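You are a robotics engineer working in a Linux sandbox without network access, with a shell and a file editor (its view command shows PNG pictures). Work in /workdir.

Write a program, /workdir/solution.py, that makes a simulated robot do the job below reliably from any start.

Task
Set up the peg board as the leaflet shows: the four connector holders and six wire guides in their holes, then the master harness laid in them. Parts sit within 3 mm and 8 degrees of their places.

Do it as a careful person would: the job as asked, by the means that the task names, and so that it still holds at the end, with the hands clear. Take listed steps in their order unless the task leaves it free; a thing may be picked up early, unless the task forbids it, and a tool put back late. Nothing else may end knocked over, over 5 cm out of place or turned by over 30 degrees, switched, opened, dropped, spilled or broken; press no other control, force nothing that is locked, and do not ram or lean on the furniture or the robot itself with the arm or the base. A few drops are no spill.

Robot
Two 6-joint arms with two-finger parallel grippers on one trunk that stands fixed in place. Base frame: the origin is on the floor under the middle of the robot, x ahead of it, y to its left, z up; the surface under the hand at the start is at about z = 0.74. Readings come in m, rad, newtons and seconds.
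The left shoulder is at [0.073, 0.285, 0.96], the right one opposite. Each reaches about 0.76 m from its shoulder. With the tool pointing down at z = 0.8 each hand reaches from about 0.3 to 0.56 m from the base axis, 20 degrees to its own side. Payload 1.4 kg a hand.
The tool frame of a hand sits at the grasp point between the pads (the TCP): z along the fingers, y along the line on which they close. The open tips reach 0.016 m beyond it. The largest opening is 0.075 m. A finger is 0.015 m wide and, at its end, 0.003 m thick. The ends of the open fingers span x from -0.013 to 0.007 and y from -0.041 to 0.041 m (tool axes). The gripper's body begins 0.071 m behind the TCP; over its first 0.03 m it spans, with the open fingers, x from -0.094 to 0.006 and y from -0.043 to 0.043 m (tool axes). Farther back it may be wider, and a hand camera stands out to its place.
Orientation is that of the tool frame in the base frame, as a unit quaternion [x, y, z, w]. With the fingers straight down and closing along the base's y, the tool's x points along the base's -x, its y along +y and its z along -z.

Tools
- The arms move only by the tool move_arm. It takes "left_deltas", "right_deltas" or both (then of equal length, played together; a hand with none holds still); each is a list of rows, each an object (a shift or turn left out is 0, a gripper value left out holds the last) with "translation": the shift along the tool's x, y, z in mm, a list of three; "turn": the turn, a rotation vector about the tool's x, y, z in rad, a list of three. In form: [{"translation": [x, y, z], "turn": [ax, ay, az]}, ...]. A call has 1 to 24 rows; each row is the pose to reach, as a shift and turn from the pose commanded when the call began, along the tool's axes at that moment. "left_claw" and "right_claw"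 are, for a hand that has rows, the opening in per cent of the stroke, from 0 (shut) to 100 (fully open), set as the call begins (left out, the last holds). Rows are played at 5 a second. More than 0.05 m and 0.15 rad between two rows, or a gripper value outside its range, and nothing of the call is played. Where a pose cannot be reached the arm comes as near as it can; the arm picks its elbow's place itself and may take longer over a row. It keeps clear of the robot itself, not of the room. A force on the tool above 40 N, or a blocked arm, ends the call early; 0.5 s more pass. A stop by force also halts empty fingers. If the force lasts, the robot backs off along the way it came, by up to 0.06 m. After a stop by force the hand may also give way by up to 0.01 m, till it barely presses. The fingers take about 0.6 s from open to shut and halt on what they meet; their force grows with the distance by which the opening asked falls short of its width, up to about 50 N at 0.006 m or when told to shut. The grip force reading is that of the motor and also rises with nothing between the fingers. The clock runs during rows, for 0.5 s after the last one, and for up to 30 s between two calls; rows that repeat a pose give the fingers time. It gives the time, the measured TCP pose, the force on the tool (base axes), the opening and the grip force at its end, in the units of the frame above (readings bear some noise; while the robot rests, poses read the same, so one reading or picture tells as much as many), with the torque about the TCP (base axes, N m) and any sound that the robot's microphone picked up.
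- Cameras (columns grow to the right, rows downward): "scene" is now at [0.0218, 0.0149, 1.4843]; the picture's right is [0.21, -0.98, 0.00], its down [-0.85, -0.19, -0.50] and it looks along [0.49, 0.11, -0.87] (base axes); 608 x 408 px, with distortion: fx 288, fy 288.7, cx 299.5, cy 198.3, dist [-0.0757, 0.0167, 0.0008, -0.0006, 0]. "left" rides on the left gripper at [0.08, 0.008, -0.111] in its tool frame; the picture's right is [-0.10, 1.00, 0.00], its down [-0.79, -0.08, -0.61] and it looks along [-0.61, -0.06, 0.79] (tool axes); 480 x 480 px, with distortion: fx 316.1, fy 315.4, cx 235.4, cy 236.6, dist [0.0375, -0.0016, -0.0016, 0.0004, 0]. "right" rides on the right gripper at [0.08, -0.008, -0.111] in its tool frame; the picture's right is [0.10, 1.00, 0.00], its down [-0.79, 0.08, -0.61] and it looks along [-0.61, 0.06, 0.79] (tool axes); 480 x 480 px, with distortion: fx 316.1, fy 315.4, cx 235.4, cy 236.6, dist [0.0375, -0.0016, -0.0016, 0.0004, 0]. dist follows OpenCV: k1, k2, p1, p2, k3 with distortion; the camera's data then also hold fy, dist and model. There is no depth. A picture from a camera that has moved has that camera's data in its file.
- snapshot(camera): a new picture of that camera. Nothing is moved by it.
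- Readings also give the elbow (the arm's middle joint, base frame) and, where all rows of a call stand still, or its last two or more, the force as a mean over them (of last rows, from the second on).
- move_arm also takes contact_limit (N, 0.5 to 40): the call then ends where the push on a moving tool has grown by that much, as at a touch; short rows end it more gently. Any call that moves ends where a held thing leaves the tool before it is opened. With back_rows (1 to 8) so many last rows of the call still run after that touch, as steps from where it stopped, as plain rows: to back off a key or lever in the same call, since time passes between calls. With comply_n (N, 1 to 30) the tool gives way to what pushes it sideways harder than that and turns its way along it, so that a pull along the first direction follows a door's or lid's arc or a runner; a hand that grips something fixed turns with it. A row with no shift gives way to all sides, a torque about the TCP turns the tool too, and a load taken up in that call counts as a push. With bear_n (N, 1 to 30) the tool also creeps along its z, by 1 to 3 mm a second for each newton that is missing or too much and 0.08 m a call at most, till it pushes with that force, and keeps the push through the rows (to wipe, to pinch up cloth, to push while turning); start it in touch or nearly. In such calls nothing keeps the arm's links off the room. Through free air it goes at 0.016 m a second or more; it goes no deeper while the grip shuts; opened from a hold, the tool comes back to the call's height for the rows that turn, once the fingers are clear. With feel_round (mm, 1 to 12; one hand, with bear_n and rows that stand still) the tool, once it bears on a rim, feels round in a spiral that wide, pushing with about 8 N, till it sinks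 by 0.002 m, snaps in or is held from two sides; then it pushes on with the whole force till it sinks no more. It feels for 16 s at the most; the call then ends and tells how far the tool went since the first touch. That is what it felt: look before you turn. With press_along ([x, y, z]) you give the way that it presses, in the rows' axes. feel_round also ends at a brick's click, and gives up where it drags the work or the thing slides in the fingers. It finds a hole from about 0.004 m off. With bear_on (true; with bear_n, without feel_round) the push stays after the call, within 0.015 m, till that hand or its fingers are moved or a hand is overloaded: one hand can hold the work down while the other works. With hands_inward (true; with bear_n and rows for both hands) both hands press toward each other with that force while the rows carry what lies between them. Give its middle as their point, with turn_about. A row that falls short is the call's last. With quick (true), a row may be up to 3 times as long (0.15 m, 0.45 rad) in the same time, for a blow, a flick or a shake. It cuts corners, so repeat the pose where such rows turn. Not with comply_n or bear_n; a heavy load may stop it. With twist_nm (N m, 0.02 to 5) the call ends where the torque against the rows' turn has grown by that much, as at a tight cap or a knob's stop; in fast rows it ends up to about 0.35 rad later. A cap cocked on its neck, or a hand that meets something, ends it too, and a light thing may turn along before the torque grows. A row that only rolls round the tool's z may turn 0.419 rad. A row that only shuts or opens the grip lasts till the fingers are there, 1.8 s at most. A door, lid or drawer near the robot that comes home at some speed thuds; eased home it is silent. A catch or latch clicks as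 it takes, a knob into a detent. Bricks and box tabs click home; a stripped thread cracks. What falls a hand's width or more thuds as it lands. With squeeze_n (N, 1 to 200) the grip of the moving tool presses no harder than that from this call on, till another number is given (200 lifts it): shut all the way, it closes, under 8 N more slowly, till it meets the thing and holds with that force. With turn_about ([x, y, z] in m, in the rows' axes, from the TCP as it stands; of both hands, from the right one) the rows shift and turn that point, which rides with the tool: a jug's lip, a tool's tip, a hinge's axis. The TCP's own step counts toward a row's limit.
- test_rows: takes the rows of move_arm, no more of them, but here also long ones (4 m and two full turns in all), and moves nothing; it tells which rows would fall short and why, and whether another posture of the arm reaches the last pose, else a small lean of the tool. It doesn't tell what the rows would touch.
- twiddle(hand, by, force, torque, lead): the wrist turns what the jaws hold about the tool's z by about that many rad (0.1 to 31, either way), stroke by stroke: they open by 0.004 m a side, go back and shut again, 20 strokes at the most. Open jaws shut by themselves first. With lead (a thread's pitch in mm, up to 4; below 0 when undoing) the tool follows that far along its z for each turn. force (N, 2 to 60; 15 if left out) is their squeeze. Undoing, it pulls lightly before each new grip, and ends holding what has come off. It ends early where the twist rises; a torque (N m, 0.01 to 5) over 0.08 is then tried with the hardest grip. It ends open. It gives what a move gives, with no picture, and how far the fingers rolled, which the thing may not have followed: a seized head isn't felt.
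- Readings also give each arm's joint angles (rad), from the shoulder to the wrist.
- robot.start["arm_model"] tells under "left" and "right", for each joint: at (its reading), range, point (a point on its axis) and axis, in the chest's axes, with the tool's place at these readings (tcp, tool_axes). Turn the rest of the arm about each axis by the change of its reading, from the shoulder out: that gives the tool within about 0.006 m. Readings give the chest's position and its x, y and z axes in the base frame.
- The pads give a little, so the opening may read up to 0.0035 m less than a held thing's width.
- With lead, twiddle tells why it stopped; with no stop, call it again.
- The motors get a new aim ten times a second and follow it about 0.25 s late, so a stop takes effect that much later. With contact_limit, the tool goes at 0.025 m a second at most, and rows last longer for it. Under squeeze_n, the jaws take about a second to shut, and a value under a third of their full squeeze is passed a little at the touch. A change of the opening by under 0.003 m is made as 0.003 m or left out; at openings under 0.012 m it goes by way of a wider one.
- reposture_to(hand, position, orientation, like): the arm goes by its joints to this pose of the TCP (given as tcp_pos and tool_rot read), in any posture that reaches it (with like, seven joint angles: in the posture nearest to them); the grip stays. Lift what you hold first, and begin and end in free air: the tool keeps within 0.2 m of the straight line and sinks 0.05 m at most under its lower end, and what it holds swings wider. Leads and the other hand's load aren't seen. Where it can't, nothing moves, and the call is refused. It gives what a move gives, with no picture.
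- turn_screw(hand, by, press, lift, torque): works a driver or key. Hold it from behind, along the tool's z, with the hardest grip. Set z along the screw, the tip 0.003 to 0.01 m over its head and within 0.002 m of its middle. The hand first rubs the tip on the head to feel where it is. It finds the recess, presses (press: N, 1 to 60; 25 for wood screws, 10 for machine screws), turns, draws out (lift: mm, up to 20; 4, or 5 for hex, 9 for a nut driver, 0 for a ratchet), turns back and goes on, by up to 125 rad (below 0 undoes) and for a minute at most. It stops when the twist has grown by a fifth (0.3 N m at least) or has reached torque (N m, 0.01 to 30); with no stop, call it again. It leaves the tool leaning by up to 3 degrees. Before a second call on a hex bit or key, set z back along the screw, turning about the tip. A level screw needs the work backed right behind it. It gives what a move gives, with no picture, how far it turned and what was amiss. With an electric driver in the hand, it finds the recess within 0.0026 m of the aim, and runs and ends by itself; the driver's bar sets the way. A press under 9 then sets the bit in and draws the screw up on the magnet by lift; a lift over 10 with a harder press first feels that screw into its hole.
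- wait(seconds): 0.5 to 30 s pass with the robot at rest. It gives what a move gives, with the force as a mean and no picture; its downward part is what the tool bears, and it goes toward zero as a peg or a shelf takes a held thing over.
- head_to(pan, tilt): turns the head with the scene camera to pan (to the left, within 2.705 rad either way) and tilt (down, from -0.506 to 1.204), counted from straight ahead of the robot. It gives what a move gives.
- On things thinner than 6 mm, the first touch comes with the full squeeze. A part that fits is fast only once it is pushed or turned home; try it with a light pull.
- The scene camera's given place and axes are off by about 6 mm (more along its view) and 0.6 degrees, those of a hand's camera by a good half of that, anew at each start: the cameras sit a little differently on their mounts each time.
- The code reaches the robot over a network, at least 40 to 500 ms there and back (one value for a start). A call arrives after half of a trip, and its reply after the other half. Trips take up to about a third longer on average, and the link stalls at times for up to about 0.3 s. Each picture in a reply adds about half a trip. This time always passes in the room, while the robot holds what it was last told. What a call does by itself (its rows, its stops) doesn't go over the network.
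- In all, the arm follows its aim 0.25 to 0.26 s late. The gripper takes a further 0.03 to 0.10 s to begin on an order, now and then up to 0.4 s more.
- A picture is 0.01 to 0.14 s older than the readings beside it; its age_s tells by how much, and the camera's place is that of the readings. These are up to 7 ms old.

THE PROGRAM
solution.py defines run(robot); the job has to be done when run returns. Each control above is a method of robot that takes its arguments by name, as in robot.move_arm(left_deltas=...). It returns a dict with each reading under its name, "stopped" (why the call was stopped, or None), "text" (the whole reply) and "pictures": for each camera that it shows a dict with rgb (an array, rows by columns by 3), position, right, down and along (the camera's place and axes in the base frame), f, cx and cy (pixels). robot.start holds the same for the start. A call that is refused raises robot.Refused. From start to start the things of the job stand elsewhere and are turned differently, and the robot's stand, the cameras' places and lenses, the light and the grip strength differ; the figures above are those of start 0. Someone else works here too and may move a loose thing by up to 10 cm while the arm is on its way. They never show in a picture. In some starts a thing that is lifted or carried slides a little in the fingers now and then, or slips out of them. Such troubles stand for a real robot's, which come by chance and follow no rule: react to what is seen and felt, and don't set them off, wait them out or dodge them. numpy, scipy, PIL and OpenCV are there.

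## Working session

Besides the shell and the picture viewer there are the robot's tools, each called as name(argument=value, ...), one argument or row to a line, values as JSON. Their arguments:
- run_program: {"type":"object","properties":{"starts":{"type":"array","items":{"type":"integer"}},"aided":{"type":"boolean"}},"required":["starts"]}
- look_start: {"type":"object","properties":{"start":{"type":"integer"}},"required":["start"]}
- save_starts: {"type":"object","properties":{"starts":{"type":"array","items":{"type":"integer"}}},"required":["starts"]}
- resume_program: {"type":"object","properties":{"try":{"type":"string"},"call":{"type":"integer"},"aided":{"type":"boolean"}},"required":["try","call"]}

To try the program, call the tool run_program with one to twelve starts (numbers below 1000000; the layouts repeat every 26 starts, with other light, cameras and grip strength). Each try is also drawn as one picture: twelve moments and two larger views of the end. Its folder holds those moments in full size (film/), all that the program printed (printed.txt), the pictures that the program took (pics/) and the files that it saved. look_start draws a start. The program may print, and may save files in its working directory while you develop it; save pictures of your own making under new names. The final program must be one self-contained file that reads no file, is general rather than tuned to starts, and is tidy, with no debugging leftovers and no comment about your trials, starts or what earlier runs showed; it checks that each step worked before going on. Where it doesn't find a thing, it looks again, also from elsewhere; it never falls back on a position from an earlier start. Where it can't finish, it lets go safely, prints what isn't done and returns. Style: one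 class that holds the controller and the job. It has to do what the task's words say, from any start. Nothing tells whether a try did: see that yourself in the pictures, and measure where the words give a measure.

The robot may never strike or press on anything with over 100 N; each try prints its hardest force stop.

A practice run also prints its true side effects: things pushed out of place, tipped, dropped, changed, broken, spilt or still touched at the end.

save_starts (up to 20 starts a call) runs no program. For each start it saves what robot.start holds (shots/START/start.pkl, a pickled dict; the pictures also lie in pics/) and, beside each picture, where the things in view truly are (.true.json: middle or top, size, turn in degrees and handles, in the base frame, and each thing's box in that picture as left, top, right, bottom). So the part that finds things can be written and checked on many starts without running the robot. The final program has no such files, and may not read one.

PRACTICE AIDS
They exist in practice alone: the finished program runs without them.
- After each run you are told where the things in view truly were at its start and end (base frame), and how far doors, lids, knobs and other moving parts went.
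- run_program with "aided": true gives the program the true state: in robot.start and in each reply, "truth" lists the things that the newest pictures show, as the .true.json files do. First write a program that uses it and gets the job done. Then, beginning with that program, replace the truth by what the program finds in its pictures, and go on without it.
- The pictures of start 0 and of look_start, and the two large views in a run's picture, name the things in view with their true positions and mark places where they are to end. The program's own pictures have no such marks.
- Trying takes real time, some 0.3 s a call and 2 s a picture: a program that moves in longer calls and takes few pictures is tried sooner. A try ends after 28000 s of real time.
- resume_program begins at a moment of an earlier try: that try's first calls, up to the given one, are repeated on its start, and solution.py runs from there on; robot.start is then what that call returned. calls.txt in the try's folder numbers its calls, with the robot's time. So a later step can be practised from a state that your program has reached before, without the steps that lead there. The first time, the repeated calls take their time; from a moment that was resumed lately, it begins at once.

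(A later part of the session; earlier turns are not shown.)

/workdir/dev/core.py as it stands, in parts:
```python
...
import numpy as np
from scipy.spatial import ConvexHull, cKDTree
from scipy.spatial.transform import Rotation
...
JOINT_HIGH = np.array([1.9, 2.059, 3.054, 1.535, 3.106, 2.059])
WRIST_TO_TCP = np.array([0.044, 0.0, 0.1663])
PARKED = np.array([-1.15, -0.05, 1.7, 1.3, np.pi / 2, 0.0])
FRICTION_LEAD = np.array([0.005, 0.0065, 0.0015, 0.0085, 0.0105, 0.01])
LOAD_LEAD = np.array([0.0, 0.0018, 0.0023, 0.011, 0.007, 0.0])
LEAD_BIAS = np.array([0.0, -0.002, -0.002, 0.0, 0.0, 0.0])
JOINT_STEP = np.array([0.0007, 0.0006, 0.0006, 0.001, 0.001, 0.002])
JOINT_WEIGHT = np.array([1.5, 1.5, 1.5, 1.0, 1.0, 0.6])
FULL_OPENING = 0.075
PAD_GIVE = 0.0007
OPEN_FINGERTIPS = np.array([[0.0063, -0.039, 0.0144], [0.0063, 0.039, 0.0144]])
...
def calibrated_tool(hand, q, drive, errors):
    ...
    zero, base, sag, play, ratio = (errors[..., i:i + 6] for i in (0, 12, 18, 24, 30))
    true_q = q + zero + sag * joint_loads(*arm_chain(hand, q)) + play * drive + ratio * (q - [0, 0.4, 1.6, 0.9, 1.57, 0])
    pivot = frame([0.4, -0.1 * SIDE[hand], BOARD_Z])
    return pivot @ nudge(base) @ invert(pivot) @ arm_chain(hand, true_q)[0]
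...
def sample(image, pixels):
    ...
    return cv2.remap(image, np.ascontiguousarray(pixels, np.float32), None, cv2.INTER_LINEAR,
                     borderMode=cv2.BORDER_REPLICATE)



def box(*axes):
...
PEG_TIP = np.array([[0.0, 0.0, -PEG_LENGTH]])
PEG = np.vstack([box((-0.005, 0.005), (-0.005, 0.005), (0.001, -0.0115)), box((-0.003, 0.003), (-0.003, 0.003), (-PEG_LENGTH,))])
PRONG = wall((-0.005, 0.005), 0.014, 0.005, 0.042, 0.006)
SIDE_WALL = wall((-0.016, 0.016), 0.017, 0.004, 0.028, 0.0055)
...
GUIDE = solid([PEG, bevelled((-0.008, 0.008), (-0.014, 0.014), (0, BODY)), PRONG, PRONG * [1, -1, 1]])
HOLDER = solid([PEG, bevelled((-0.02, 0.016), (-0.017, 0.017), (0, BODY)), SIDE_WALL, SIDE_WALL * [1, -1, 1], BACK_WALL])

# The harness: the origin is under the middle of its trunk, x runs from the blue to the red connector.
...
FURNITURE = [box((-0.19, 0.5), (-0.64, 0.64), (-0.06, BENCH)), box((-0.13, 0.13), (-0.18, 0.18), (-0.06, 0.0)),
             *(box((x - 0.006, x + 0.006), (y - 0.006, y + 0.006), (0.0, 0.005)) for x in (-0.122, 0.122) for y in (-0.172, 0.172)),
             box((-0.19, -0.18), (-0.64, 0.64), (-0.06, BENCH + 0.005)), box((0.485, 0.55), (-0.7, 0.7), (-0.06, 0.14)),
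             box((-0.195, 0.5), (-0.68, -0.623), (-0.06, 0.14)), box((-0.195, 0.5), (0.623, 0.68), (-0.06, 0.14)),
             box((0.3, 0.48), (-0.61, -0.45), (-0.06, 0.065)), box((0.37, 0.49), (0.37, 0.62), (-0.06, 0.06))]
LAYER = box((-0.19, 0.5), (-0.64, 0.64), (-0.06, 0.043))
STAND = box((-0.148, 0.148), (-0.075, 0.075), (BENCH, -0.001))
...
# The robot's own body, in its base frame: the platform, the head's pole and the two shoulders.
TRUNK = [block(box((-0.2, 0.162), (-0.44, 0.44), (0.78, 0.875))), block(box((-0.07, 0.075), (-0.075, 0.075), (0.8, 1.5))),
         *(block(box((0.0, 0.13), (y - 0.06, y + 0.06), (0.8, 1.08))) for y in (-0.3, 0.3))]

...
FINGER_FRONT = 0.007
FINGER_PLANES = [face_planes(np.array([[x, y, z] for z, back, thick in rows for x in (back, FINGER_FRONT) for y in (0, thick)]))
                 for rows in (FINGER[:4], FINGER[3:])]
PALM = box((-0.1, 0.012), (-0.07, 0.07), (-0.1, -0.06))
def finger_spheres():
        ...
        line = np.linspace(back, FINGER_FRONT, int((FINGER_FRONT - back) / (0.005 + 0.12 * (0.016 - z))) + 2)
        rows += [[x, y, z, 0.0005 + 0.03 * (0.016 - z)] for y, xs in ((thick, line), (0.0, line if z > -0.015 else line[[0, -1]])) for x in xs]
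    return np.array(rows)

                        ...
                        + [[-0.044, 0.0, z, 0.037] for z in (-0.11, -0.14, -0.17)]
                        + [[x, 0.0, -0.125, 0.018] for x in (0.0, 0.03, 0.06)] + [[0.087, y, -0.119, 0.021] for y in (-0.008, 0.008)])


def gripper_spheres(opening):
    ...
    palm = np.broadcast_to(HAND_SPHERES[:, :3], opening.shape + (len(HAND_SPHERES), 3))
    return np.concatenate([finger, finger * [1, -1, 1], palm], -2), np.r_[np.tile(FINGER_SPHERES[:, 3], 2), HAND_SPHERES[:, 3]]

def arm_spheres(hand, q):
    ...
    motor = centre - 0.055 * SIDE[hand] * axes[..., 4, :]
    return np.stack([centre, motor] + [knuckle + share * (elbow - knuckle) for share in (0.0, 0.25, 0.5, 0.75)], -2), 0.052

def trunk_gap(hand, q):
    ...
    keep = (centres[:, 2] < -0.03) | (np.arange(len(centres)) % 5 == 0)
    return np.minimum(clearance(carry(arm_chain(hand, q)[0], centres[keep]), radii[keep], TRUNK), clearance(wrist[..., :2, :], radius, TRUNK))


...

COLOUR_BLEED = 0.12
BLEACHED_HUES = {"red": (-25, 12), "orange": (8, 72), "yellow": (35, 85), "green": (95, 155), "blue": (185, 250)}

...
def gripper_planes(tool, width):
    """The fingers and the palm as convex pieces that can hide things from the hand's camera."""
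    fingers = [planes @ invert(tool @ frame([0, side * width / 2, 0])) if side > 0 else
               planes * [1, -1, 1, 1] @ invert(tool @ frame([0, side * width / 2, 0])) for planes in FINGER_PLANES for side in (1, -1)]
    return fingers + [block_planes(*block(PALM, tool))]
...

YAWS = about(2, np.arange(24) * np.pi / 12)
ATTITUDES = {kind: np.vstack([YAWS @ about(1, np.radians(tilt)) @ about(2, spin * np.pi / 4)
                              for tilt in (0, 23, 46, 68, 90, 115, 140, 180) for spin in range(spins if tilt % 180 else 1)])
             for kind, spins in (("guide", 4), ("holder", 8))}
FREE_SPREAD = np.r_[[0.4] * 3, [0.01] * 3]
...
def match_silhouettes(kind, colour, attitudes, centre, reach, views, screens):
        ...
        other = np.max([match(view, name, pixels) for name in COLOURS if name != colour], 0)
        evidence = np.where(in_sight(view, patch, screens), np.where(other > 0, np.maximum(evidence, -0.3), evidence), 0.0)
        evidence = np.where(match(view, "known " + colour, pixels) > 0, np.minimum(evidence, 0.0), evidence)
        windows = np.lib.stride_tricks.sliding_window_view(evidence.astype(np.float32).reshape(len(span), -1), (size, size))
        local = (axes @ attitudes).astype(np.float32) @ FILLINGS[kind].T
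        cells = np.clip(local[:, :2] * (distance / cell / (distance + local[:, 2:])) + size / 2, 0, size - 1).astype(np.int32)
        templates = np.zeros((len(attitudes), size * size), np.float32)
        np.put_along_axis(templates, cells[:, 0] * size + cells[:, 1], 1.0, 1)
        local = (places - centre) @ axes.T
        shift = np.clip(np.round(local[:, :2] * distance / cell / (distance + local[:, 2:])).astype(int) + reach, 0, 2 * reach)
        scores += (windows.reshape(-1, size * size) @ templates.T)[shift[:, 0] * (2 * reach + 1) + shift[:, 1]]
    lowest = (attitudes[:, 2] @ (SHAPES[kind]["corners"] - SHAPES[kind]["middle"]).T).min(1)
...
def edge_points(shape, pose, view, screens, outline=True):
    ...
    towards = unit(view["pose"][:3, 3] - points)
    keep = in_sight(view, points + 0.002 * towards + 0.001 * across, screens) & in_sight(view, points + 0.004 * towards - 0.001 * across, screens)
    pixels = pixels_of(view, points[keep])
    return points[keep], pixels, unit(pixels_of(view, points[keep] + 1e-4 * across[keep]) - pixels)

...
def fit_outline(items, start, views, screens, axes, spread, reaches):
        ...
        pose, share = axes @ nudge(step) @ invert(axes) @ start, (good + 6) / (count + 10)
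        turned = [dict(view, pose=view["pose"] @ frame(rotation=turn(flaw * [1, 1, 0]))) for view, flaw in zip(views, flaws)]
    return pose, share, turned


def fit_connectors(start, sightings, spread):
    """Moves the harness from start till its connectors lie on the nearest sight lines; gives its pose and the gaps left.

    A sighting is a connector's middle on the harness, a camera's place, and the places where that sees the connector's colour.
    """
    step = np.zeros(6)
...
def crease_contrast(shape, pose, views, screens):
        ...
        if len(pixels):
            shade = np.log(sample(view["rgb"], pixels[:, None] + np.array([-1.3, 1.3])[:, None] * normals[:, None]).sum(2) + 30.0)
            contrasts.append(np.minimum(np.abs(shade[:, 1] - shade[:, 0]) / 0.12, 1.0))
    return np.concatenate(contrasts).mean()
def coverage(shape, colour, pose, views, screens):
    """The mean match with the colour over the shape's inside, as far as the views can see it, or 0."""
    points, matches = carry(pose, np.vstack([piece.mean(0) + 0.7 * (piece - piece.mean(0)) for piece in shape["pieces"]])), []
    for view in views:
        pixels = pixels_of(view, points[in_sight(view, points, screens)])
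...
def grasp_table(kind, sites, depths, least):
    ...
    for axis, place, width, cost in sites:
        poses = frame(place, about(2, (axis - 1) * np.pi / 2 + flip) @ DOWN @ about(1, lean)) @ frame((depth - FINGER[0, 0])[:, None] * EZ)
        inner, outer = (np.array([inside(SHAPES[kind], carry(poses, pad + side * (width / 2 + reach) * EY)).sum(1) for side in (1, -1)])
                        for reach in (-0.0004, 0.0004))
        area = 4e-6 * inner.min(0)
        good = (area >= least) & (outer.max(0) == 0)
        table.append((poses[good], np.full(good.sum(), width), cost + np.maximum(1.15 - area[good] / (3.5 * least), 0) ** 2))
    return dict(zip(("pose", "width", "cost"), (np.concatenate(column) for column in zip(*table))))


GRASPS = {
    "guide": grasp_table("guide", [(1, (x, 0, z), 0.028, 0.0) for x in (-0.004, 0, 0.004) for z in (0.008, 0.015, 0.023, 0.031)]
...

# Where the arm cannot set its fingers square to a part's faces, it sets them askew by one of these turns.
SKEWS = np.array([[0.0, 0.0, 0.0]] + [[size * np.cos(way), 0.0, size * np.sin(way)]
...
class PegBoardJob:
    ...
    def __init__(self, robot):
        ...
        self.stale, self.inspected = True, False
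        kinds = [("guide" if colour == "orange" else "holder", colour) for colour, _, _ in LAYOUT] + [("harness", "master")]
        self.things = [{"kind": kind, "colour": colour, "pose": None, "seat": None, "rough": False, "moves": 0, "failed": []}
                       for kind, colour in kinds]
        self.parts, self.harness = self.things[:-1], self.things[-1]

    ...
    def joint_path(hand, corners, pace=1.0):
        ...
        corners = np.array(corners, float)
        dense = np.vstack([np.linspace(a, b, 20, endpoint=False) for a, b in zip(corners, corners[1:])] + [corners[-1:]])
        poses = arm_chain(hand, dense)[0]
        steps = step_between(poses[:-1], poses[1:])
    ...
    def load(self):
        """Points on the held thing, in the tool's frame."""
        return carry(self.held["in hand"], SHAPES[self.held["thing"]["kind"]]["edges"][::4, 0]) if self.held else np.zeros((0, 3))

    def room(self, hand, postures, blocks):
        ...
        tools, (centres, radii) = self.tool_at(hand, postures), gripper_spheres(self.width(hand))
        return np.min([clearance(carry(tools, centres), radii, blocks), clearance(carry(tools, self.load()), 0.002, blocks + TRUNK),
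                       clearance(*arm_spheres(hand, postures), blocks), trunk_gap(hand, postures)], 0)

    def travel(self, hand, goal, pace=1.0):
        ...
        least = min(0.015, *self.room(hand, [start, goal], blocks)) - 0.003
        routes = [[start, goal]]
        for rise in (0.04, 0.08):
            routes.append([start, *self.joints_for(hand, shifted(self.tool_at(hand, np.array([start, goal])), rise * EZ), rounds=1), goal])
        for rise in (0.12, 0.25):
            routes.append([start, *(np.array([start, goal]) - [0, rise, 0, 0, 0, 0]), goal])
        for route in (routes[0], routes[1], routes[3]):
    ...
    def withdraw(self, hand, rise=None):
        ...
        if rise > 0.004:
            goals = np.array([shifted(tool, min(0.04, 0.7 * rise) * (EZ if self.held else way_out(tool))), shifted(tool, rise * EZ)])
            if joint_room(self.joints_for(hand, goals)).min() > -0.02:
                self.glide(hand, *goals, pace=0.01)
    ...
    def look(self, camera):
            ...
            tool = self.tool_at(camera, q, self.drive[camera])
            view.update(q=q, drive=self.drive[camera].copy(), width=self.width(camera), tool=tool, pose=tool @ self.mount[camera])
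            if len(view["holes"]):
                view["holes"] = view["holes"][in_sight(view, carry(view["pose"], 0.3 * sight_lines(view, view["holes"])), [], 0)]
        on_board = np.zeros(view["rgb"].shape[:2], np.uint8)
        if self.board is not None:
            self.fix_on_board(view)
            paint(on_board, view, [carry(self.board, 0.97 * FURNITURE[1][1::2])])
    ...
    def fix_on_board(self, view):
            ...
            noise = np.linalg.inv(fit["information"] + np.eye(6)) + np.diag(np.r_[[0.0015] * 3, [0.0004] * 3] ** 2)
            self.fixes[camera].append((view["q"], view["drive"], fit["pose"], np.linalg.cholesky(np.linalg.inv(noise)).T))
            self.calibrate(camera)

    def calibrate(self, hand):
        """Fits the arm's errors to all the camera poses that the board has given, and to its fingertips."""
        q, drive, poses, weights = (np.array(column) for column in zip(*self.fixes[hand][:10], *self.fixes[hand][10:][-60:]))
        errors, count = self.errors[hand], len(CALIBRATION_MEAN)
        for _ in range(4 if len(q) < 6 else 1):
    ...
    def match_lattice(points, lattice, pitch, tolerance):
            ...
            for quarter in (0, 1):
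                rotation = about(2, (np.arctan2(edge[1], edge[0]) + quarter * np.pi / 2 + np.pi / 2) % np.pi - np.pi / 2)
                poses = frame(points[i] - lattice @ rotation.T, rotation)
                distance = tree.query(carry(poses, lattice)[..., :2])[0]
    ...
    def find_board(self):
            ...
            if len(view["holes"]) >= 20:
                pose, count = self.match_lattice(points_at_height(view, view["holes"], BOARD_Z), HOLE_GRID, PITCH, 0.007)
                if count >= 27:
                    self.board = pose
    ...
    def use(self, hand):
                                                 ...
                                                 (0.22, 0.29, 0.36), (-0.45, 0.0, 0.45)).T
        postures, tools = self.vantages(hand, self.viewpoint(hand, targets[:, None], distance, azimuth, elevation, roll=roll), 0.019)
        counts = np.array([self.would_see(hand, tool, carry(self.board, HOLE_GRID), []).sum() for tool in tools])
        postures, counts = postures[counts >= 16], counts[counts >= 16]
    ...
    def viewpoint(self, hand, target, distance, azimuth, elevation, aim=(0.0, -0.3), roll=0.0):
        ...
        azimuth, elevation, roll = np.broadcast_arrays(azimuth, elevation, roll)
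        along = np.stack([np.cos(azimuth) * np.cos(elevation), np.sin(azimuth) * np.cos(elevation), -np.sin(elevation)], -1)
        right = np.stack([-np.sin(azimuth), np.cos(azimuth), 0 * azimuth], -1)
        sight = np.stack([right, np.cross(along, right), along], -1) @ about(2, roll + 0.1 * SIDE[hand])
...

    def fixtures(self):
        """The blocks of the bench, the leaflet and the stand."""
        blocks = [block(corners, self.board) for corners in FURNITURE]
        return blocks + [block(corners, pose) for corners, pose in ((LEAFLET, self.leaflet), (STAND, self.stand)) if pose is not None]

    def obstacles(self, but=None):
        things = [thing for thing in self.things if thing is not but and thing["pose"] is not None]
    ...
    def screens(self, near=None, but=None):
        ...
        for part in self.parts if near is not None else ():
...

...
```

```bash
cd /workdir/dev; cat > tidy1.py <<'EOF'
from ed import *
sub('''    true_q = q + zero + sag * joint_loads(*arm_chain(hand, q)) + play * drive + ratio * (q - [0, 0.4, 1.6, 0.9, 1.57, 0])
''','''    true_q = q + zero + sag * joint_loads(*arm_chain(hand, q)) + play * drive + ratio * (q - JOINT_USUAL)
''')
sub('''WRIST_TO_TCP = ''','''JOINT_USUAL = np.array([0.0, 0.4, 1.6, 0.9, 1.57, 0.0])
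WRIST_TO_TCP = ''')
sub('''PARKED = np.array([-1.15, -0.05, 1.7, 1.3, np.pi / 2, 0.0])
FRICTION_LEAD''','''PARKED = np.array([-1.15, -0.05, 1.7, 1.3, np.pi / 2, 0.0])

# How far a joint's command has to lead it, unloaded and for each N m; its least step; what its travel counts.
FRICTION_LEAD''')
sub('''FULL_OPENING = 0.075
''','''
# The gripper: its stroke, how much the pads give, and the tips that its camera sees.
FULL_OPENING = 0.075
''')
sub('''                     borderMode=cv2.BORDER_REPLICATE)


''','''                     borderMode=cv2.BORDER_REPLICATE)
''') if open('src/00_head.py').read().endswith('REPLICATE)\n\n\n') else None
sub('''PEG = np.vstack([box((-0.005, 0.005), (-0.005, 0.005), (0.001, -0.0115)), box((-0.003, 0.003), (-0.003, 0.003), (-PEG_LENGTH,))])''',
'''PEG = np.vstack([box((-0.005, 0.005), (-0.005, 0.005), (0.001, -0.0115)),
                 box((-0.003, 0.003), (-0.003, 0.003), (-PEG_LENGTH,))])''')
sub('''HOLDER = solid([PEG, bevelled((-0.02, 0.016), (-0.017, 0.017), (0, BODY)), SIDE_WALL, SIDE_WALL * [1, -1, 1], BACK_WALL])''',
'''HOLDER = solid([PEG, bevelled((-0.02, 0.016), (-0.017, 0.017), (0, BODY)),
                SIDE_WALL, SIDE_WALL * [1, -1, 1], BACK_WALL])''')
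sub('''             *(box((x - 0.006, x + 0.006), (y - 0.006, y + 0.006), (0.0, 0.005)) for x in (-0.122, 0.122) for y in (-0.172, 0.172)),''',
'''             *(box((x - 0.006, x + 0.006), (y - 0.006, y + 0.006), (0.0, 0.005))
               for x in (-0.122, 0.122) for y in (-0.172, 0.172)),''')
sub('''LAYER = box(''','''
# The layer over the bench that parts may fill, and the loose peg stand and leaflet, each in its own frame.
LAYER = box(''')
sub('''TRUNK = [block(box((-0.2, 0.162), (-0.44, 0.44), (0.78, 0.875))), block(box((-0.07, 0.075), (-0.075, 0.075), (0.8, 1.5))),''',
'''TRUNK = [block(box((-0.2, 0.162), (-0.44, 0.44), (0.78, 0.875))),
         block(box((-0.07, 0.075), (-0.075, 0.075), (0.8, 1.5))),''')
sub('''FINGER_PLANES = [face_planes(np.array([[x, y, z] for z, back, thick in rows for x in (back, FINGER_FRONT) for y in (0, thick)]))
''','''FINGER_PLANES = [face_planes(np.vstack([box((back, FINGER_FRONT), (0, thick), (z,)) for z, back, thick in rows]))
''')
sub('''        rows += [[x, y, z, 0.0005 + 0.03 * (0.016 - z)] for y, xs in ((thick, line), (0.0, line if z > -0.015 else line[[0, -1]])) for x in xs]
''','''        faces = (thick, line), (0.0, line if z > -0.015 else line[[0, -1]])
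        rows += [[x, y, z, 0.0005 + 0.03 * (0.016 - z)] for y, xs in faces for x in xs]
''')
sub('''                        + [[x, 0.0, -0.125, 0.018] for x in (0.0, 0.03, 0.06)] + [[0.087, y, -0.119, 0.021] for y in (-0.008, 0.008)])''',
'''                        + [[x, 0.0, -0.125, 0.018] for x in (0.0, 0.03, 0.06)]
                        + [[0.087, y, -0.119, 0.021] for y in (-0.008, 0.008)])''')
sub('''    return np.concatenate([finger, finger * [1, -1, 1], palm], -2), np.r_[np.tile(FINGER_SPHERES[:, 3], 2), HAND_SPHERES[:, 3]]''',
'''    radii = np.r_[np.tile(FINGER_SPHERES[:, 3], 2), HAND_SPHERES[:, 3]]
    return np.concatenate([finger, finger * [1, -1, 1], palm], -2), radii''')
sub('''    return np.stack([centre, motor] + [knuckle + share * (elbow - knuckle) for share in (0.0, 0.25, 0.5, 0.75)], -2), 0.052''',
'''    forearm = [knuckle + share * (elbow - knuckle) for share in (0.0, 0.25, 0.5, 0.75)]
    return np.stack([centre, motor] + forearm, -2), 0.052''')
sub('''    return np.minimum(clearance(carry(arm_chain(hand, q)[0], centres[keep]), radii[keep], TRUNK), clearance(wrist[..., :2, :], radius, TRUNK))''',
'''    return np.minimum(clearance(carry(arm_chain(hand, q)[0], centres[keep]), radii[keep], TRUNK),
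                      clearance(wrist[..., :2, :], radius, TRUNK))''')
sub('''    fingers = [planes @ invert(tool @ frame([0, side * width / 2, 0])) if side > 0 else
               planes * [1, -1, 1, 1] @ invert(tool @ frame([0, side * width / 2, 0])) for planes in FINGER_PLANES for side in (1, -1)]''',
'''    fingers = [planes * [1, side, 1, 1] @ invert(tool @ frame([0, side * width / 2, 0]))
               for planes in FINGER_PLANES for side in (1, -1)]''')
sub('''COLOUR_BLEED = 0.12
''','''# How many pixels a colour bleeds over its border, and the hues that each colour takes on in glare.
COLOUR_BLEED = 0.12
''')
sub('''YAWS = about(2, np.arange(24) * np.pi / 12)
''','''# The attitudes in which a part is looked for, and the doubt, as turn and shift, with which a fit begins.
YAWS = about(2, np.arange(24) * np.pi / 12)
''')
sub('''                              for tilt in (0, 23, 46, 68, 90, 115, 140, 180) for spin in range(spins if tilt % 180 else 1)])''',
'''                              for tilt in (0, 23, 46, 68, 90, 115, 140, 180)
                              for spin in range(spins if tilt % 180 else 1)])''')
sub('''        evidence = np.where(in_sight(view, patch, screens), np.where(other > 0, np.maximum(evidence, -0.3), evidence), 0.0)
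''','''        evidence = np.where(other > 0, np.maximum(evidence, -0.3), evidence) * in_sight(view, patch, screens)
''')
sub('''        windows = np.lib.stride_tricks.sliding_window_view(evidence.astype(np.float32).reshape(len(span), -1), (size, size))
''','''        windows = sliding_window_view(evidence.astype(np.float32).reshape(len(span), -1), (size, size))
''')
sub('''from scipy.spatial import ConvexHull''','''from numpy.lib.stride_tricks import sliding_window_view
from scipy.spatial import ConvexHull''')
sub('''        cells = np.clip(local[:, :2] * (distance / cell / (distance + local[:, 2:])) + size / 2, 0, size - 1).astype(np.int32)
''','''        cells = local[:, :2] * (distance / cell / (distance + local[:, 2:])) + size / 2
        cells = np.clip(cells, 0, size - 1).astype(np.int32)
''')
sub('''        shift = np.clip(np.round(local[:, :2] * distance / cell / (distance + local[:, 2:])).astype(int) + reach, 0, 2 * reach)
''','''        shift = np.round(local[:, :2] * distance / cell / (distance + local[:, 2:])).astype(int)
        shift = np.clip(shift + reach, 0, 2 * reach)
''')
sub('''    keep = in_sight(view, points + 0.002 * towards + 0.001 * across, screens) & in_sight(view, points + 0.004 * towards - 0.001 * across, screens)
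''','''    keep = in_sight(view, points + 0.002 * towards + 0.001 * across, screens)
    keep &= in_sight(view, points + 0.004 * towards - 0.001 * across, screens)
''')
sub('''        turned = [dict(view, pose=view["pose"] @ frame(rotation=turn(flaw * [1, 1, 0]))) for view, flaw in zip(views, flaws)]
''','''        turned = [dict(view, pose=view["pose"] @ frame(rotation=turn(flaw * [1, 1, 0])))
                  for view, flaw in zip(views, flaws)]
''')
sub('''    """Moves the harness from start till its connectors lie on the nearest sight lines; gives its pose and the gaps left.

    A sighting is a connector's middle on the harness, a camera's place, and the places where that sees the connector's colour.
''','''    """Moves the harness from start till its connectors lie on the nearest sight lines; gives its pose and the gaps.

    A sighting is a connector's middle on the harness, a camera's place, and where that camera sees its colour.
''')
sub('''            shade = np.log(sample(view["rgb"], pixels[:, None] + np.array([-1.3, 1.3])[:, None] * normals[:, None]).sum(2) + 30.0)
''','''            sides = pixels[:, None] + np.array([-1.3, 1.3])[:, None] * normals[:, None]
            shade = np.log(sample(view["rgb"], sides).sum(2) + 30.0)
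''')
sub('''    points, matches = carry(pose, np.vstack([piece.mean(0) + 0.7 * (piece - piece.mean(0)) for piece in shape["pieces"]])), []
''','''    points = carry(pose, np.vstack([piece.mean(0) + 0.7 * (piece - piece.mean(0)) for piece in shape["pieces"]]))
    matches = []
''')
sub('''        poses = frame(place, about(2, (axis - 1) * np.pi / 2 + flip) @ DOWN @ about(1, lean)) @ frame((depth - FINGER[0, 0])[:, None] * EZ)
        inner, outer = (np.array([inside(SHAPES[kind], carry(poses, pad + side * (width / 2 + reach) * EY)).sum(1) for side in (1, -1)])
                        for reach in (-0.0004, 0.0004))
''','''        rotations = about(2, (axis - 1) * np.pi / 2 + flip) @ DOWN @ about(1, lean)
        poses = frame(place, rotations) @ frame((depth - FINGER[0, 0])[:, None] * EZ)
        inner, outer = (np.array([inside(SHAPES[kind], carry(poses, pad + side * (width / 2 + reach) * EY)).sum(1)
                                  for side in (1, -1)]) for reach in (-0.0004, 0.0004))
''')
sub('''        table.append((poses[good], np.full(good.sum(), width), cost + np.maximum(1.15 - area[good] / (3.5 * least), 0) ** 2))
''','''        weakness = np.maximum(1.15 - area[good] / (3.5 * least), 0) ** 2
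        table.append((poses[good], np.full(good.sum(), width), cost + weakness))
''')
s=open('src/25_grasps.py').read(); a=s.index('GRASPS = {'); b=s.index('# Where the arm cannot set')
s=s[:a]+'''GUIDE_SITES = ([(1, (x, 0, z), 0.028, 0.0) for x in (-0.004, 0, 0.004) for z in (0.008, 0.015, 0.023, 0.031)]
               + [(0, (0, y, z), 0.016, 0.15) for y in (-0.007, 0, 0.007) for z in (0.006, 0.01)]
               + [(0, (0, y, z), 0.01, 0.4) for y in (-0.0115, 0.0115) for z in (0.024, 0.031)]
               + [(1, (0, y, 0.029), 0.005, 0.9) for y in (-0.0115, 0.0115)])
HOLDER_SITES = ([(1, (x, 0, z), 0.034, 0.0) for x in (-0.011, -0.002, 0.007) for z in (0.007, 0.014, 0.021)]
                + [(0, (-0.002, y, z), 0.036, 0.15) for y in (-0.01, 0, 0.01) for z in (0.006, 0.01)]
                + [(0, (-0.002, y, 0.02), 0.036, 0.3) for y in (-0.013, 0.013)]
                + [(1, (0.003, y, 0.021), 0.004, 0.9) for y in (-0.015, 0.015)]
                + [(0, (-0.018, 0, 0.021), 0.004, 0.9)])
HARNESS_SITES = [(1, (x, 0, CABLE_HEIGHT), 2 * CABLE_RADIUS, 9 * abs(x - 0.017))
                 for x in (-0.076, -0.023, 0.02, 0.027, 0.076)]
GRASPS = {"guide": grasp_table("guide", GUIDE_SITES, (0.005, 0.011), 4e-5),
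          "holder": grasp_table("holder", HOLDER_SITES, (0.005, 0.011), 4e-5),
          "harness": grasp_table("harness", HARNESS_SITES, (0.0015, 0.003, 0.0045), 1.6e-5)}

'''+s[b:]
open('src/25_grasps.py','w').write(s)
sub('''        kinds = [("guide" if colour == "orange" else "holder", colour) for colour, _, _ in LAYOUT] + [("harness", "master")]
        self.things = [{"kind": kind, "colour": colour, "pose": None, "seat": None, "rough": False, "moves": 0, "failed": []}
                       for kind, colour in kinds]
''','''        kinds = [("guide" if colour == "orange" else "holder", colour) for colour, _, _ in LAYOUT]
        self.things = [dict(kind=kind, colour=colour, pose=None, seat=None, rough=False, moves=0, failed=[])
                       for kind, colour in kinds + [("harness", "master")]]
''')
sub('''        dense = np.vstack([np.linspace(a, b, 20, endpoint=False) for a, b in zip(corners, corners[1:])] + [corners[-1:]])
''','''        legs = [np.linspace(a, b, 20, endpoint=False) for a, b in zip(corners, corners[1:])]
        dense = np.vstack(legs + [corners[-1:]])
''')
sub('''        return carry(self.held["in hand"], SHAPES[self.held["thing"]["kind"]]["edges"][::4, 0]) if self.held else np.zeros((0, 3))
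''','''        if not self.held:
            return np.zeros((0, 3))
        return carry(self.held["in hand"], SHAPES[self.held["thing"]["kind"]]["edges"][::4, 0])
''')
sub('''        return np.min([clearance(carry(tools, centres), radii, blocks), clearance(carry(tools, self.load()), 0.002, blocks + TRUNK),
''','''        return np.min([clearance(carry(tools, centres), radii, blocks),
                       clearance(carry(tools, self.load()), 0.002, blocks + TRUNK),
''')
sub('''        routes = [[start, goal]]
''','''        routes, ends = [[start, goal]], np.array([start, goal])
''')
sub('''            routes.append([start, *self.joints_for(hand, shifted(self.tool_at(hand, np.array([start, goal])), rise * EZ), rounds=1), goal])
''','''            routes.append([start, *self.joints_for(hand, shifted(self.tool_at(hand, ends), rise * EZ), rounds=1), goal])
''')
sub('''*(np.array([start, goal]) - [0, rise, 0, 0, 0, 0])''','''*(ends - [0, rise, 0, 0, 0, 0])''')
sub('''            goals = np.array([shifted(tool, min(0.04, 0.7 * rise) * (EZ if self.held else way_out(tool))), shifted(tool, rise * EZ)])
''','''            way = EZ if self.held else way_out(tool)
            goals = np.array([shifted(tool, min(0.04, 0.7 * rise) * way), shifted(tool, rise * EZ)])
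''')
sub('''            view.update(q=q, drive=self.drive[camera].copy(), width=self.width(camera), tool=tool, pose=tool @ self.mount[camera])
            if len(view["holes"]):
                view["holes"] = view["holes"][in_sight(view, carry(view["pose"], 0.3 * sight_lines(view, view["holes"])), [], 0)]
''','''            view.update(q=q, drive=self.drive[camera].copy(), width=self.width(camera), tool=tool,
                        pose=tool @ self.mount[camera])
            if len(view["holes"]):
                beyond = carry(view["pose"], 0.3 * sight_lines(view, view["holes"]))
                view["holes"] = view["holes"][in_sight(view, beyond, [], 0)]
''')
sub('''            self.fixes[camera].append((view["q"], view["drive"], fit["pose"], np.linalg.cholesky(np.linalg.inv(noise)).T))
''','''            weights = np.linalg.cholesky(np.linalg.inv(noise)).T
            self.fixes[camera].append((view["q"], view["drive"], fit["pose"], weights))
''')
sub('''        q, drive, poses, weights = (np.array(column) for column in zip(*self.fixes[hand][:10], *self.fixes[hand][10:][-60:]))
''','''        fixes = self.fixes[hand][:10] + self.fixes[hand][10:][-60:]
        q, drive, poses, weights = (np.array(column) for column in zip(*fixes))
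''')
sub('''                rotation = about(2, (np.arctan2(edge[1], edge[0]) + quarter * np.pi / 2 + np.pi / 2) % np.pi - np.pi / 2)
''','''                yaw = np.arctan2(edge[1], edge[0]) + quarter * np.pi / 2
                rotation = about(2, (yaw + np.pi / 2) % np.pi - np.pi / 2)
''')
sub('''                pose, count = self.match_lattice(points_at_height(view, view["holes"], BOARD_Z), HOLE_GRID, PITCH, 0.007)
''','''                holes = points_at_height(view, view["holes"], BOARD_Z)
                pose, count = self.match_lattice(holes, HOLE_GRID, PITCH, 0.007)
''')
sub('''        postures, tools = self.vantages(hand, self.viewpoint(hand, targets[:, None], distance, azimuth, elevation, roll=roll), 0.019)
''','''        tools = self.viewpoint(hand, targets[:, None], distance, azimuth, elevation, roll=roll)
        postures, tools = self.vantages(hand, tools, 0.019)
''')
sub('''        along = np.stack([np.cos(azimuth) * np.cos(elevation), np.sin(azimuth) * np.cos(elevation), -np.sin(elevation)], -1)
''','''        level = np.cos(elevation)
        along = np.stack([np.cos(azimuth) * level, np.sin(azimuth) * level, -np.sin(elevation)], -1)
''')
sub('''    def fixtures(self):
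        """The blocks of the bench, the leaflet and the stand."""
        blocks = [block(corners, self.board) for corners in FURNITURE]
        return blocks + [block(corners, pose) for corners, pose in ((LEAFLET, self.leaflet), (STAND, self.stand)) if pose is not None]

    def obstacles(self, but=None):
''','''    def props(self):
        """The blocks of the leaflet and the stand, as far as they are found."""
        pairs = (LEAFLET, self.leaflet), (STAND, self.stand)
        return [block(corners, pose) for corners, pose in pairs if pose is not None]

    def fixtures(self):
        """The blocks of the bench, the leaflet and the stand."""
        return [block(corners, self.board) for corners in FURNITURE] + self.props()

    def obstacles(self, but=None):
        """The blocks of the fixtures and of all things that are found, but for one."""
''')
sub('''        planes = [block_planes(*block(FURNITURE[1], self.board)), block_planes(*TRUNK[0])]
        planes += [block_planes(*block(corners, pose)) for corners, pose in ((LEAFLET, self.leaflet), (STAND, self.stand)) if pose is not None]
        for part in self.parts if near is not None else ():
            if part is not but and part["pose"] is not None and np.linalg.norm(part["pose"][:3, 3] - near) < (0.3 if but is self.harness else 0.11):
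''','''        planes = [block_planes(*b) for b in [block(FURNITURE[1], self.board), TRUNK[0], *self.props()]]
        reach = 0.3 if but is self.harness else 0.11
        for part in self.parts if near is not None else ():
            if part is not but and part["pose"] is not None and np.linalg.norm(part["pose"][:3, 3] - near) < reach:
''')
sub('''            outside = (np.abs(box(span, span, (0.0,)) @ about(2, yaw))[:, :2] - STAND[-1, :2]).max(1).reshape(len(span), -1)
''','''            local = box(span, span, (0.0,)) @ about(2, yaw)
            outside = (np.abs(local[:, :2]) - STAND[-1, :2]).max(1).reshape(len(span), -1)
''')
sub('''        inner, outer = (np.array([[0.0, *(np.array(at) + depth * np.array(way))] for at, way in rim]) for depth in (0.006, -0.008))
''','''        at, inward = np.insert(np.array(rim), 0, 0.0, axis=2).swapaxes(0, 1)
''')
sub('''            scores = sum(sign * match(view, "paper", pixels_of(view, carry(poses, points))).mean(1) for sign, points in ((1, inner), (-1, outer)))
            best, score = trials[scores > scores.max() - 0.02].mean(0) if counts[0] < 10 else trials[scores.argmax()], scores.max()
''','''            inner, outer = (match(view, "paper", pixels_of(view, carry(poses, at + depth * inward))).mean(1)
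                            for depth in (0.006, -0.008))
            scores = inner - outer
            score = scores.max()
            best = trials[scores > score - 0.02].mean(0) if counts[0] < 10 else trials[scores.argmax()]
''')
sub('''        poses, scores = list(self.board @ HARNESS_SEAT @ nudge(steps)), list(2 - np.linalg.norm(steps * [0, 0, 2, 15, 15, 0], axis=1))
''','''        poses = list(self.board @ HARNESS_SEAT @ nudge(steps))
        scores = list(2 - np.linalg.norm(steps * [0, 0, 2, 15, 15, 0], axis=1))
        rests = (BENCH_Z, FLAT_SPREAD, 0.0), (BOARD_Z + BODY, PROPPED_SPREAD, 0.5)
''')
sub('''in ((BENCH_Z, FLAT_SPREAD, 0.0), (BOARD_Z + BODY, PROPPED_SPREAD, 0.5)):''','''in rests:''')
sub('''        azimuth, elevation, distance = box(np.radians(np.arange(0, 360, 30) + self.random.uniform(0, 30)), np.radians([32, 52, 74]), (0.19, 0.26)).T
''','''        azimuth, elevation, distance = box(np.radians(np.arange(0, 360, 30) + self.random.uniform(0, 30)),
                                           np.radians([32, 52, 74]), (0.19, 0.26)).T
''')
sub('''            seen = np.reshape([self.would_see(hand, tool, probes, screens) for tool in tools], (-1, len(spots), 4)).all(2)
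''','''            seen = [self.would_see(hand, tool, probes, screens) for tool in tools]
            seen = np.reshape(seen, (-1, len(spots), 4)).all(2)
''')
sub('''        """Finds this part near a spot; gives its pose, the share of its outline that fits, and its lead over other sides."""''',
'''        """Finds a part near a spot; gives its pose, the share of its outline that fits and its lead over its turns."""''')
sub('''        poses, scores = match_silhouettes(kind, colour, np.vstack([attitudes[:24:2], attitudes[24::7]]), spot, 11, views, screens)
''','''        coarse = np.vstack([attitudes[:len(YAWS):2], attitudes[len(YAWS)::7]])
        poses, scores = match_silhouettes(kind, colour, coarse, spot, 11, views, screens)
''')
sub('''        screens, fits = self.screens(centre, part), []
''','''        screens, items, fits = self.screens(centre, part), [(SHAPES[kind], colour)], []
''')
sub('''fit_outline([(SHAPES[kind], colour)], start, views, screens, frame(centre), FREE_SPREAD''','''fit_outline(items, start, views, screens, frame(centre), FREE_SPREAD''')
sub('''            fitted, share, turned = fit_outline([(shape, part["colour"])], start, views, screens, frame(centre), spread, (5, 3, 2, 2))
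''','''            fitted, share, turned = fit_outline([(shape, part["colour"])], start, views, screens,
                                                frame(centre), spread, (5, 3, 2, 2))
''')
sub('''        shift, angle = (np.interp(thing["moves"], (5, 9), (0.0018, 0.003)), 0.025) if thing is self.harness else (0.0026, 0.11)
''','''        shift, angle = 0.0026, 0.11
        if thing is self.harness:
            shift, angle = np.interp(thing["moves"], (5, 9), (0.0018, 0.003)), 0.025
''')
sub('''        views = self.survey((spots + start[:3, 3]) / 2 if on_holders else spots, 1.5 if tilt(start) < 0.01 else 2.2, HANDS[::-1])
''','''        spots = (spots + start[:3, 3]) / 2 if on_holders else spots
        views = self.survey(spots, 1.5 if tilt(start) < 0.01 else 2.2, HANDS[::-1])
''')
sub('''        fits = [self.refit(self.harness, pose, views, frame(pose[:3, 3]), (0.1, 0.1, 0.1, 0.01, 0.01, 0.01), (16, 12, 9, 7, 5, 3, 2, 2))
                for pose in starts if views]
        fits = [(pose, share) for pose, share in fits if share > 0.4 and clearance(carry(pose, CABLE_LINE), 0.002, self.fixtures()[:2]) > 0]
''','''        spread, reaches = np.repeat([0.1, 0.01], 3), (16, 12, 9, 7, 5, 3, 2, 2)
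        fits = [self.refit(self.harness, pose, views, frame(pose[:3, 3]), spread, reaches) for pose in starts if views]
        fits = [(pose, share) for pose, share in fits
                if share > 0.4 and clearance(carry(pose, CABLE_LINE), 0.002, self.fixtures()[:2]) > 0]
''')
sub('''        if stand is not None and self.stand is not None and np.abs(carry(stand, STAND).mean(0) - self.stand[:3, 3])[:2].max() < 0.004:
''','''        if stand is not None and self.stand is not None and np.abs(stand - self.stand)[:2, 3].max() < 0.004:
''')
sub('''            if part["pose"] is not None and coverage(SHAPES[part["kind"]], part["colour"], part["pose"], [scene], self.screens()) < -0.2:
''','''            shape, pose = SHAPES[part["kind"]], part["pose"]
            if pose is not None and coverage(shape, part["colour"], pose, [scene], self.screens()) < -0.2:
''')
sub('''        return {seat: self.seat_pose(seat) for seat, (colour, _, _) in enumerate(LAYOUT) if colour == thing["colour"] and seat not in taken}
''','''        return {seat: self.seat_pose(seat) for seat, (colour, _, _) in enumerate(LAYOUT)
                if colour == thing["colour"] and seat not in taken}
''')
sub('''        """Those of these poses, and of their likenesses, at which the thing has room beside the other things and above it."""''',
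'''        """Those of these poses, with their likenesses, at which the thing has room beside it and above it."""''')
sub('''        keep = np.flatnonzero(wanted & (tools[:, 2, 2] < 0.1 * slack - 0.4) & (np.abs(tools[:, 2, 1]) < 0.6 + 0.1 * slack))
''','''        from_above = (tools[:, 2, 2] < 0.1 * slack - 0.4) & (np.abs(tools[:, 2, 1]) < 0.6 + 0.1 * slack)
        keep = np.flatnonzero(wanted & from_above)
''')
sub('''            low, high = (self.joints_for(hand, shifted(tools[keep], rise * EZ), rounds=1) for rise in (0.0, FREE_HEIGHT - lowest(kind, pose)))
''','''            low, high = (self.joints_for(hand, shifted(tools[keep], rise * EZ), rounds=1)
                         for rise in (0.0, FREE_HEIGHT - lowest(kind, pose)))
''')
sub('''            free = np.min([trunk_gap(hand, low), trunk_gap(hand, high), clearance(*arm_spheres(hand, low), blocks)], 0) > 0.007 - 0.003 * slack
            keep, room = keep[free & (room > 0.05)], room[free & (room > 0.05)]
''','''            air = np.min([trunk_gap(hand, low), trunk_gap(hand, high), clearance(*arm_spheres(hand, low), blocks)], 0)
            free = (air > 0.007 - 0.003 * slack) & (room > 0.05)
            keep, room = keep[free], room[free]
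''')
sub('''            rooms = np.array([np.min([finger_room(gap, rise) for rise in (0.0, 0.008, 0.02, 0.04)], 0) for gap in FINGER_GAPS])
''','''            rooms = np.min([[finger_room(gap, rise) for gap in FINGER_GAPS] for rise in (0.0, 0.008, 0.02, 0.04)], 0)
''')
sub('''        blocks, skews = self.obstacles(thing), SKEWS[:1 if thing is self.harness else self.skew_count]
        return np.stack([self.grasp_costs(hand, thing["kind"], thing["pose"], skewed(grasps, skew), blocks, wanted, slack)
                         for skew in skews], 1)
''','''        kind, pose, blocks = thing["kind"], thing["pose"], self.obstacles(thing)
        return np.stack([self.grasp_costs(hand, kind, pose, skewed(grasps, skew), blocks, wanted, slack)
                         for skew in SKEWS[:1 if thing is self.harness else self.skew_count]], 1)
''')
sub('''            costs = [cost + self.grasp_costs(hand, kind, pose, GRASPS[kind], blocks, wanted[hand])[0] for cost, pose in stops]
''','''            costs = [cost + self.grasp_costs(hand, kind, pose, GRASPS[kind], blocks, wanted[hand])[0]
                     for cost, pose in stops]
''')
sub('''        """The cost and the first move, as hand, grasp and target, of the cheapest way to a goal in so many moves at most."""''',
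'''        """The cost and the first move (hand, grasp, target) of the cheapest way to a goal in so many moves at most."""''')
sub('''                    best = total[grasp], firsts[hold[hand][1][grasp]] if firsts else (hand, grasp, goals[finish[hand][1][grasp]])
''','''                    first = firsts[hold[hand][1][grasp]] if firsts else (hand, grasp, goals[finish[hand][1][grasp]])
                    best = total[grasp], first
''')
sub('''                cost, hand, grasp = min((total.min(), hand, total.argmin()) for hand in HANDS for total in [hold[hand][0] + release[hand][0]])
''','''                totals = {hand: hold[hand][0] + release[hand][0] for hand in HANDS}
                cost, hand, grasp = min((total.min(), hand, total.argmin()) for hand, total in totals.items())
''')
sub('''        """Looks whether a thing is where it is thought to be; gives its pose, and that pose as the arm has to take it."""''',
'''        """Looks whether a thing is still where it was; gives its pose, and that pose as the arm has to take it."""''')
sub('''        self.held = {"thing": thing, "hand": hand, "in hand": nudge(error) @ invert(grip), "askew": np.linalg.norm(skew),
                     "origin": thing["pose"], "target": target, "tries": 0, "share": 0.0}
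''','''        self.held = {"thing": thing, "hand": hand, "in hand": nudge(error) @ invert(grip), "share": 0.0,
                     "askew": np.linalg.norm(skew), "origin": thing["pose"], "target": target, "tries": 0}
''')
sub('''        """Looks how the held thing sits between the fingers; gives its pose in the tool's frame as the arm reckons it."""''',
'''        """Looks how the held thing sits in the fingers; gives its pose in the tool's frame as the arm reckons it."""''')
sub('''        start = tool @ held["in hand"]
        pose, share = self.refit(thing, start, [view], tool, (0.01, 0.025 * scale, 0.01 * scale, 0.001, 0.0004, 0.001), (5, 3, 2, 2))
''','''        start, spread = tool @ held["in hand"], (0.01, 0.025 * scale, 0.01 * scale, 0.001, 0.0004, 0.001)
        pose, share = self.refit(thing, start, [view], tool, spread, (5, 3, 2, 2))
''')
sub('''            fits = [self.refit(thing, shifted(tool @ frame(rotation=about(1, pitch)) @ held["in hand"], drop * fall), [view], tool,
                               (twist, 0.2, twist, 0.006, 0.02 * twist, 0.006), (12, 9, 7, 5, 3, 2, 2))
                    for drop, pitch in box((0.0, 0.006, 0.012), scale * np.array([0.0, -0.3, 0.3]))]
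''','''            slides = [shifted(tool @ frame(rotation=about(1, pitch)) @ held["in hand"], drop * fall)
                      for drop, pitch in box((0.0, 0.006, 0.012), scale * np.array([0.0, -0.3, 0.3]))]
            spread = twist, 0.2, twist, 0.006, 0.02 * twist, 0.006
            fits = [self.refit(thing, slid, [view], tool, spread, (12, 9, 7, 5, 3, 2, 2)) for slid in slides]
''')
sub('''        grasps = {"pose": invert(held["in hand"])[None], "width": np.array([self.width(hand) + PAD_GIVE]), "cost": np.zeros(1)}
        choices = [likenesses(kind, held["target"]), self.vacant(thing, list(self.goals(thing).values()), blocks, 0.001)] if held["tries"] <= 3 else []
''','''        grasps = {"pose": invert(held["in hand"])[None], "width": np.array([self.width(hand) + PAD_GIVE]),
                  "cost": np.zeros(1)}
        seats = self.vacant(thing, list(self.goals(thing).values()), blocks, 0.001)
        choices = [likenesses(kind, held["target"]), seats] if held["tries"] <= 3 else []
''')
sub('''            miss, level = (mouth - point - fall * (mouth - point)[2])[:2], (slopes - np.outer(slopes[:, 2], fall))[:, :2]
''','''            miss = (mouth - point - fall * (mouth - point)[2])[:2]
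            level = (slopes - np.outer(slopes[:, 2], fall))[:, :2]
''')
sub('''            pair = max(([3, 4], [2, 4], [3, 0], [2, 0]), key=lambda joints: min(np.linalg.svd(level[joints])[1][-1], 0.1))
''','''            pair = max(([3, 4], [2, 4], [3, 0], [2, 0]), key=lambda two: min(np.linalg.svd(level[two])[1][-1], 0.1))
''')
sub('''        """The next move in the leaflet's order: holders, guides, harness. A part that is in the way is put aside first."""''',
'''        """The next move in the leaflet's order: holders, guides, harness. A part in the way is put aside first."""''')
sub('''            others = [thing for thing in ready if thing["kind"] != kind and lowest(thing["kind"], thing["pose"]) < BENCH_Z + 0.004
''','''            others = [thing for thing in ready
                      if thing["kind"] != kind and lowest(thing["kind"], thing["pose"]) < BENCH_Z + 0.004
''')
sub('''        rough = [thing for thing in (self.things if seated else self.parts) if thing["rough"] and thing["pose"] is not None]
''','''        rough = [thing for thing in (self.things if seated else self.parts)
                 if thing["rough"] and thing["pose"] is not None]
''')
method('run_placeholder','') if False else None
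sub('''    def run(self):
        setbacks = []
        while len(setbacks) < MOST_SETBACKS and self.state["clock"] < MOST_SECONDS and any(thing["seat"] is None for thing in self.things):
''','''    def pending(self):
        """The things that are not yet where the leaflet wants them."""
        return [thing for thing in self.things if thing["seat"] is None]

    def run(self):
        """Does the job; after a setback it gets clear, looks again and goes on."""
        setbacks = []
        while self.pending() and len(setbacks) < MOST_SETBACKS and self.state["clock"] < MOST_SECONDS:
''')
sub('''        pending = [thing for thing in self.things if thing["seat"] is None]
''','''        pending = self.pending()
''')
sub('''        undone = [thing for thing in self.things if thing["seat"] is None]
        print("Not in place: " + self.describe(undone) if undone else "The peg board is set up and the harness is laid in.")
''','''        if self.pending():
            print("Not in place:", self.describe(self.pending()))
        else:
            print("The peg board is set up and the harness is laid in.")
''')
EOF
python3 tidy1.py && python3 build.py && python3 lint.py | grep -E "undefined|globals"; awk 'length>120 {print FNR": "$0}' core.py; grep -n -B1 -A3 -E "^$" core.py | python3 -c "
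s=open('/workdir/dev/core.py').read()
import re
print('triple blank',[s[:m.start()].count('\n') for m in re.finditer(r'\n\n\n\n',s)])
print('missing 2 blanks',[s[:m.start()].count('\n')+2 for m in re.finditer(r'[^\n]\n\n?(def|class) ',s)])"; wc -l core.py
```

```text
unused globals ['filling', 'run', 'spins']
undefined attrs set() unused attrs {'__init__', 'run'}
triple blank [255]
missing 2 blanks [790]
1999 core.py
```

```bash
cd /workdir/dev; export OMP_NUM_THREADS=1 OPENBLAS_NUM_THREADS=1
python3 - <<'E'
import glob,re
fs=sorted(glob.glob('src/*.py'))
for k,f in enumerate(fs):
    s=open(f).read().strip('\n')+'\n'
    lead='' if k==0 else ('\n' if s.startswith('    ') else '\n\n')
    open(f,'w').write(lead+s)
E
python3 build.py; python3 -c "
s=open('/workdir/dev/core.py').read()
import re
print('triple blank',[s[:m.start()].count('\n') for m in re.finditer(r'\n\n\n\n',s)])
print('missing 2 blanks',[s[:m.start()].count('\n')+2 for m in re.finditer(r'[^\n]\n\n?(def|class) ',s)])"
python3 eq.py core.py /tmp/eq_new.pkl
cat > eqc.py <<'E'
import pickle,numpy as np
A,B=(pickle.load(open('/tmp/eq_%s.pkl'%n,'rb')) for n in('old','new'))
def flat(x):
    if isinstance(x,dict): return [v for k in sorted(x) for v in flat(x[k])]
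    if isinstance(x,(list,tuple)): return [v for y in x for v in flat(y)]
    return [hash(x)%1000 if isinstance(x,str) else float(x)]
for a,b in zip(A,B):
    d=[np.abs(np.subtract(flat(x),flat(y))).max() if len(flat(x))==len(flat(y)) else 999 for x,y in zip(a,b)]
    print(len(a),len(b),max(d))
E
python3 eqc.py
```

```text
triple blank []
missing 2 blanks []
021_start38 791 eof
021_start52 847 done
021_start44 947 done
021_start39 748 done
947 947 0.0
791 791 0.0
847 847 0.0
748 748 0.0
```

```bash
cd /workdir/dev; python3 - <<'E'
import ast
t=ast.parse(open('core.py').read())
calls={}
for n in ast.walk(t):
    if isinstance(n,ast.Call):
        name=n.func.attr if isinstance(n.func,ast.Attribute) else getattr(n.func,'id',None)
        calls.setdefault(name,[]).append(n)
for f in ast.walk(t):
    if isinstance(f,ast.FunctionDef):
        args=[a.arg for a in f.args.args if a.arg!='self']; nd=len(f.args.defaults)
        used={n.id for n in ast.walk(f) if isinstance(n,ast.Name) and isinstance(n.ctx,ast.Load)}
        for a in args:
            if a not in used: print('unused arg',f.name,a)
        st={n.id for n in ast.walk(f) if isinstance(n,ast.Name) and isinstance(n.ctx,ast.Store)}
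        for a in st-used-{'_'}: print('unused local',f.name,a)
        for i,a in enumerate(args):
            if i>=len(args)-nd and not any(len(c.args)>i or any(isinstance(x,ast.Starred) for x in c.args) or any(k.arg==a for k in c.keywords) for c in calls.get(f.name,[])): print('default never given',f.name,a)
        if f.args.kwarg and not any(k.arg not in args for c in calls.get(f.name,[]) for k in c.keywords): print('kwargs never given',f.name)
        if not ast.get_docstring(f) and f.end_lineno-f.lineno>3: print('no doc',f.name)
E
grep -n -i -E "start[0-9]|trial|debug|todo|run 0|practice|truth" core.py
```

```text
no doc frame
no doc camera_mount
default never given bevelled bevel
default never given filling spacing
no doc __init__
no doc call
kwargs never given follow
default never given travel pace
no doc park
default never given settle pace
default never given viewpoint aim
default never given spots height
default never given spots known
default never given pick_costs slack
1075:                trials = pose @ nudge(np.vstack([np.zeros(6), 1e-5 * np.eye(6)]))
1076:                pixels = project(view, carry(invert(trials), points[found])).reshape(7, -1)
1097:            trials = view["pose"] @ frame(rotation=turn(list(itertools.product(span, span, span[::2]))))
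1098:            distance = cKDTree(view["holes"]).query(project(view, carry(invert(trials), points)))[0]
1102:            fits = [f for f in (self.fit_camera(view, trials[i], points, spread, gates) for i in order) if f]
1120:            trials = errors + np.vstack([np.zeros(count), 1e-6 * np.eye(count)])
1121:            mounts = calibrated_mount(hand, trials)
1122:            steps = step_between(poses, calibrated_tool(hand, q, drive, trials[:, None]) @ mounts[:, None])
1310:            trials = best + box(*(np.linspace(-s, s, n) for s, n in zip(span, counts)))
1311:            poses = self.board @ frame(trials * [1, 1, 0], about(2, trials[:, 2])) @ LEAFLET_LEAN
1316:            best = trials[scores > score - 0.02].mean(0) if counts[0] < 10 else trials[scores.argmax()]
```

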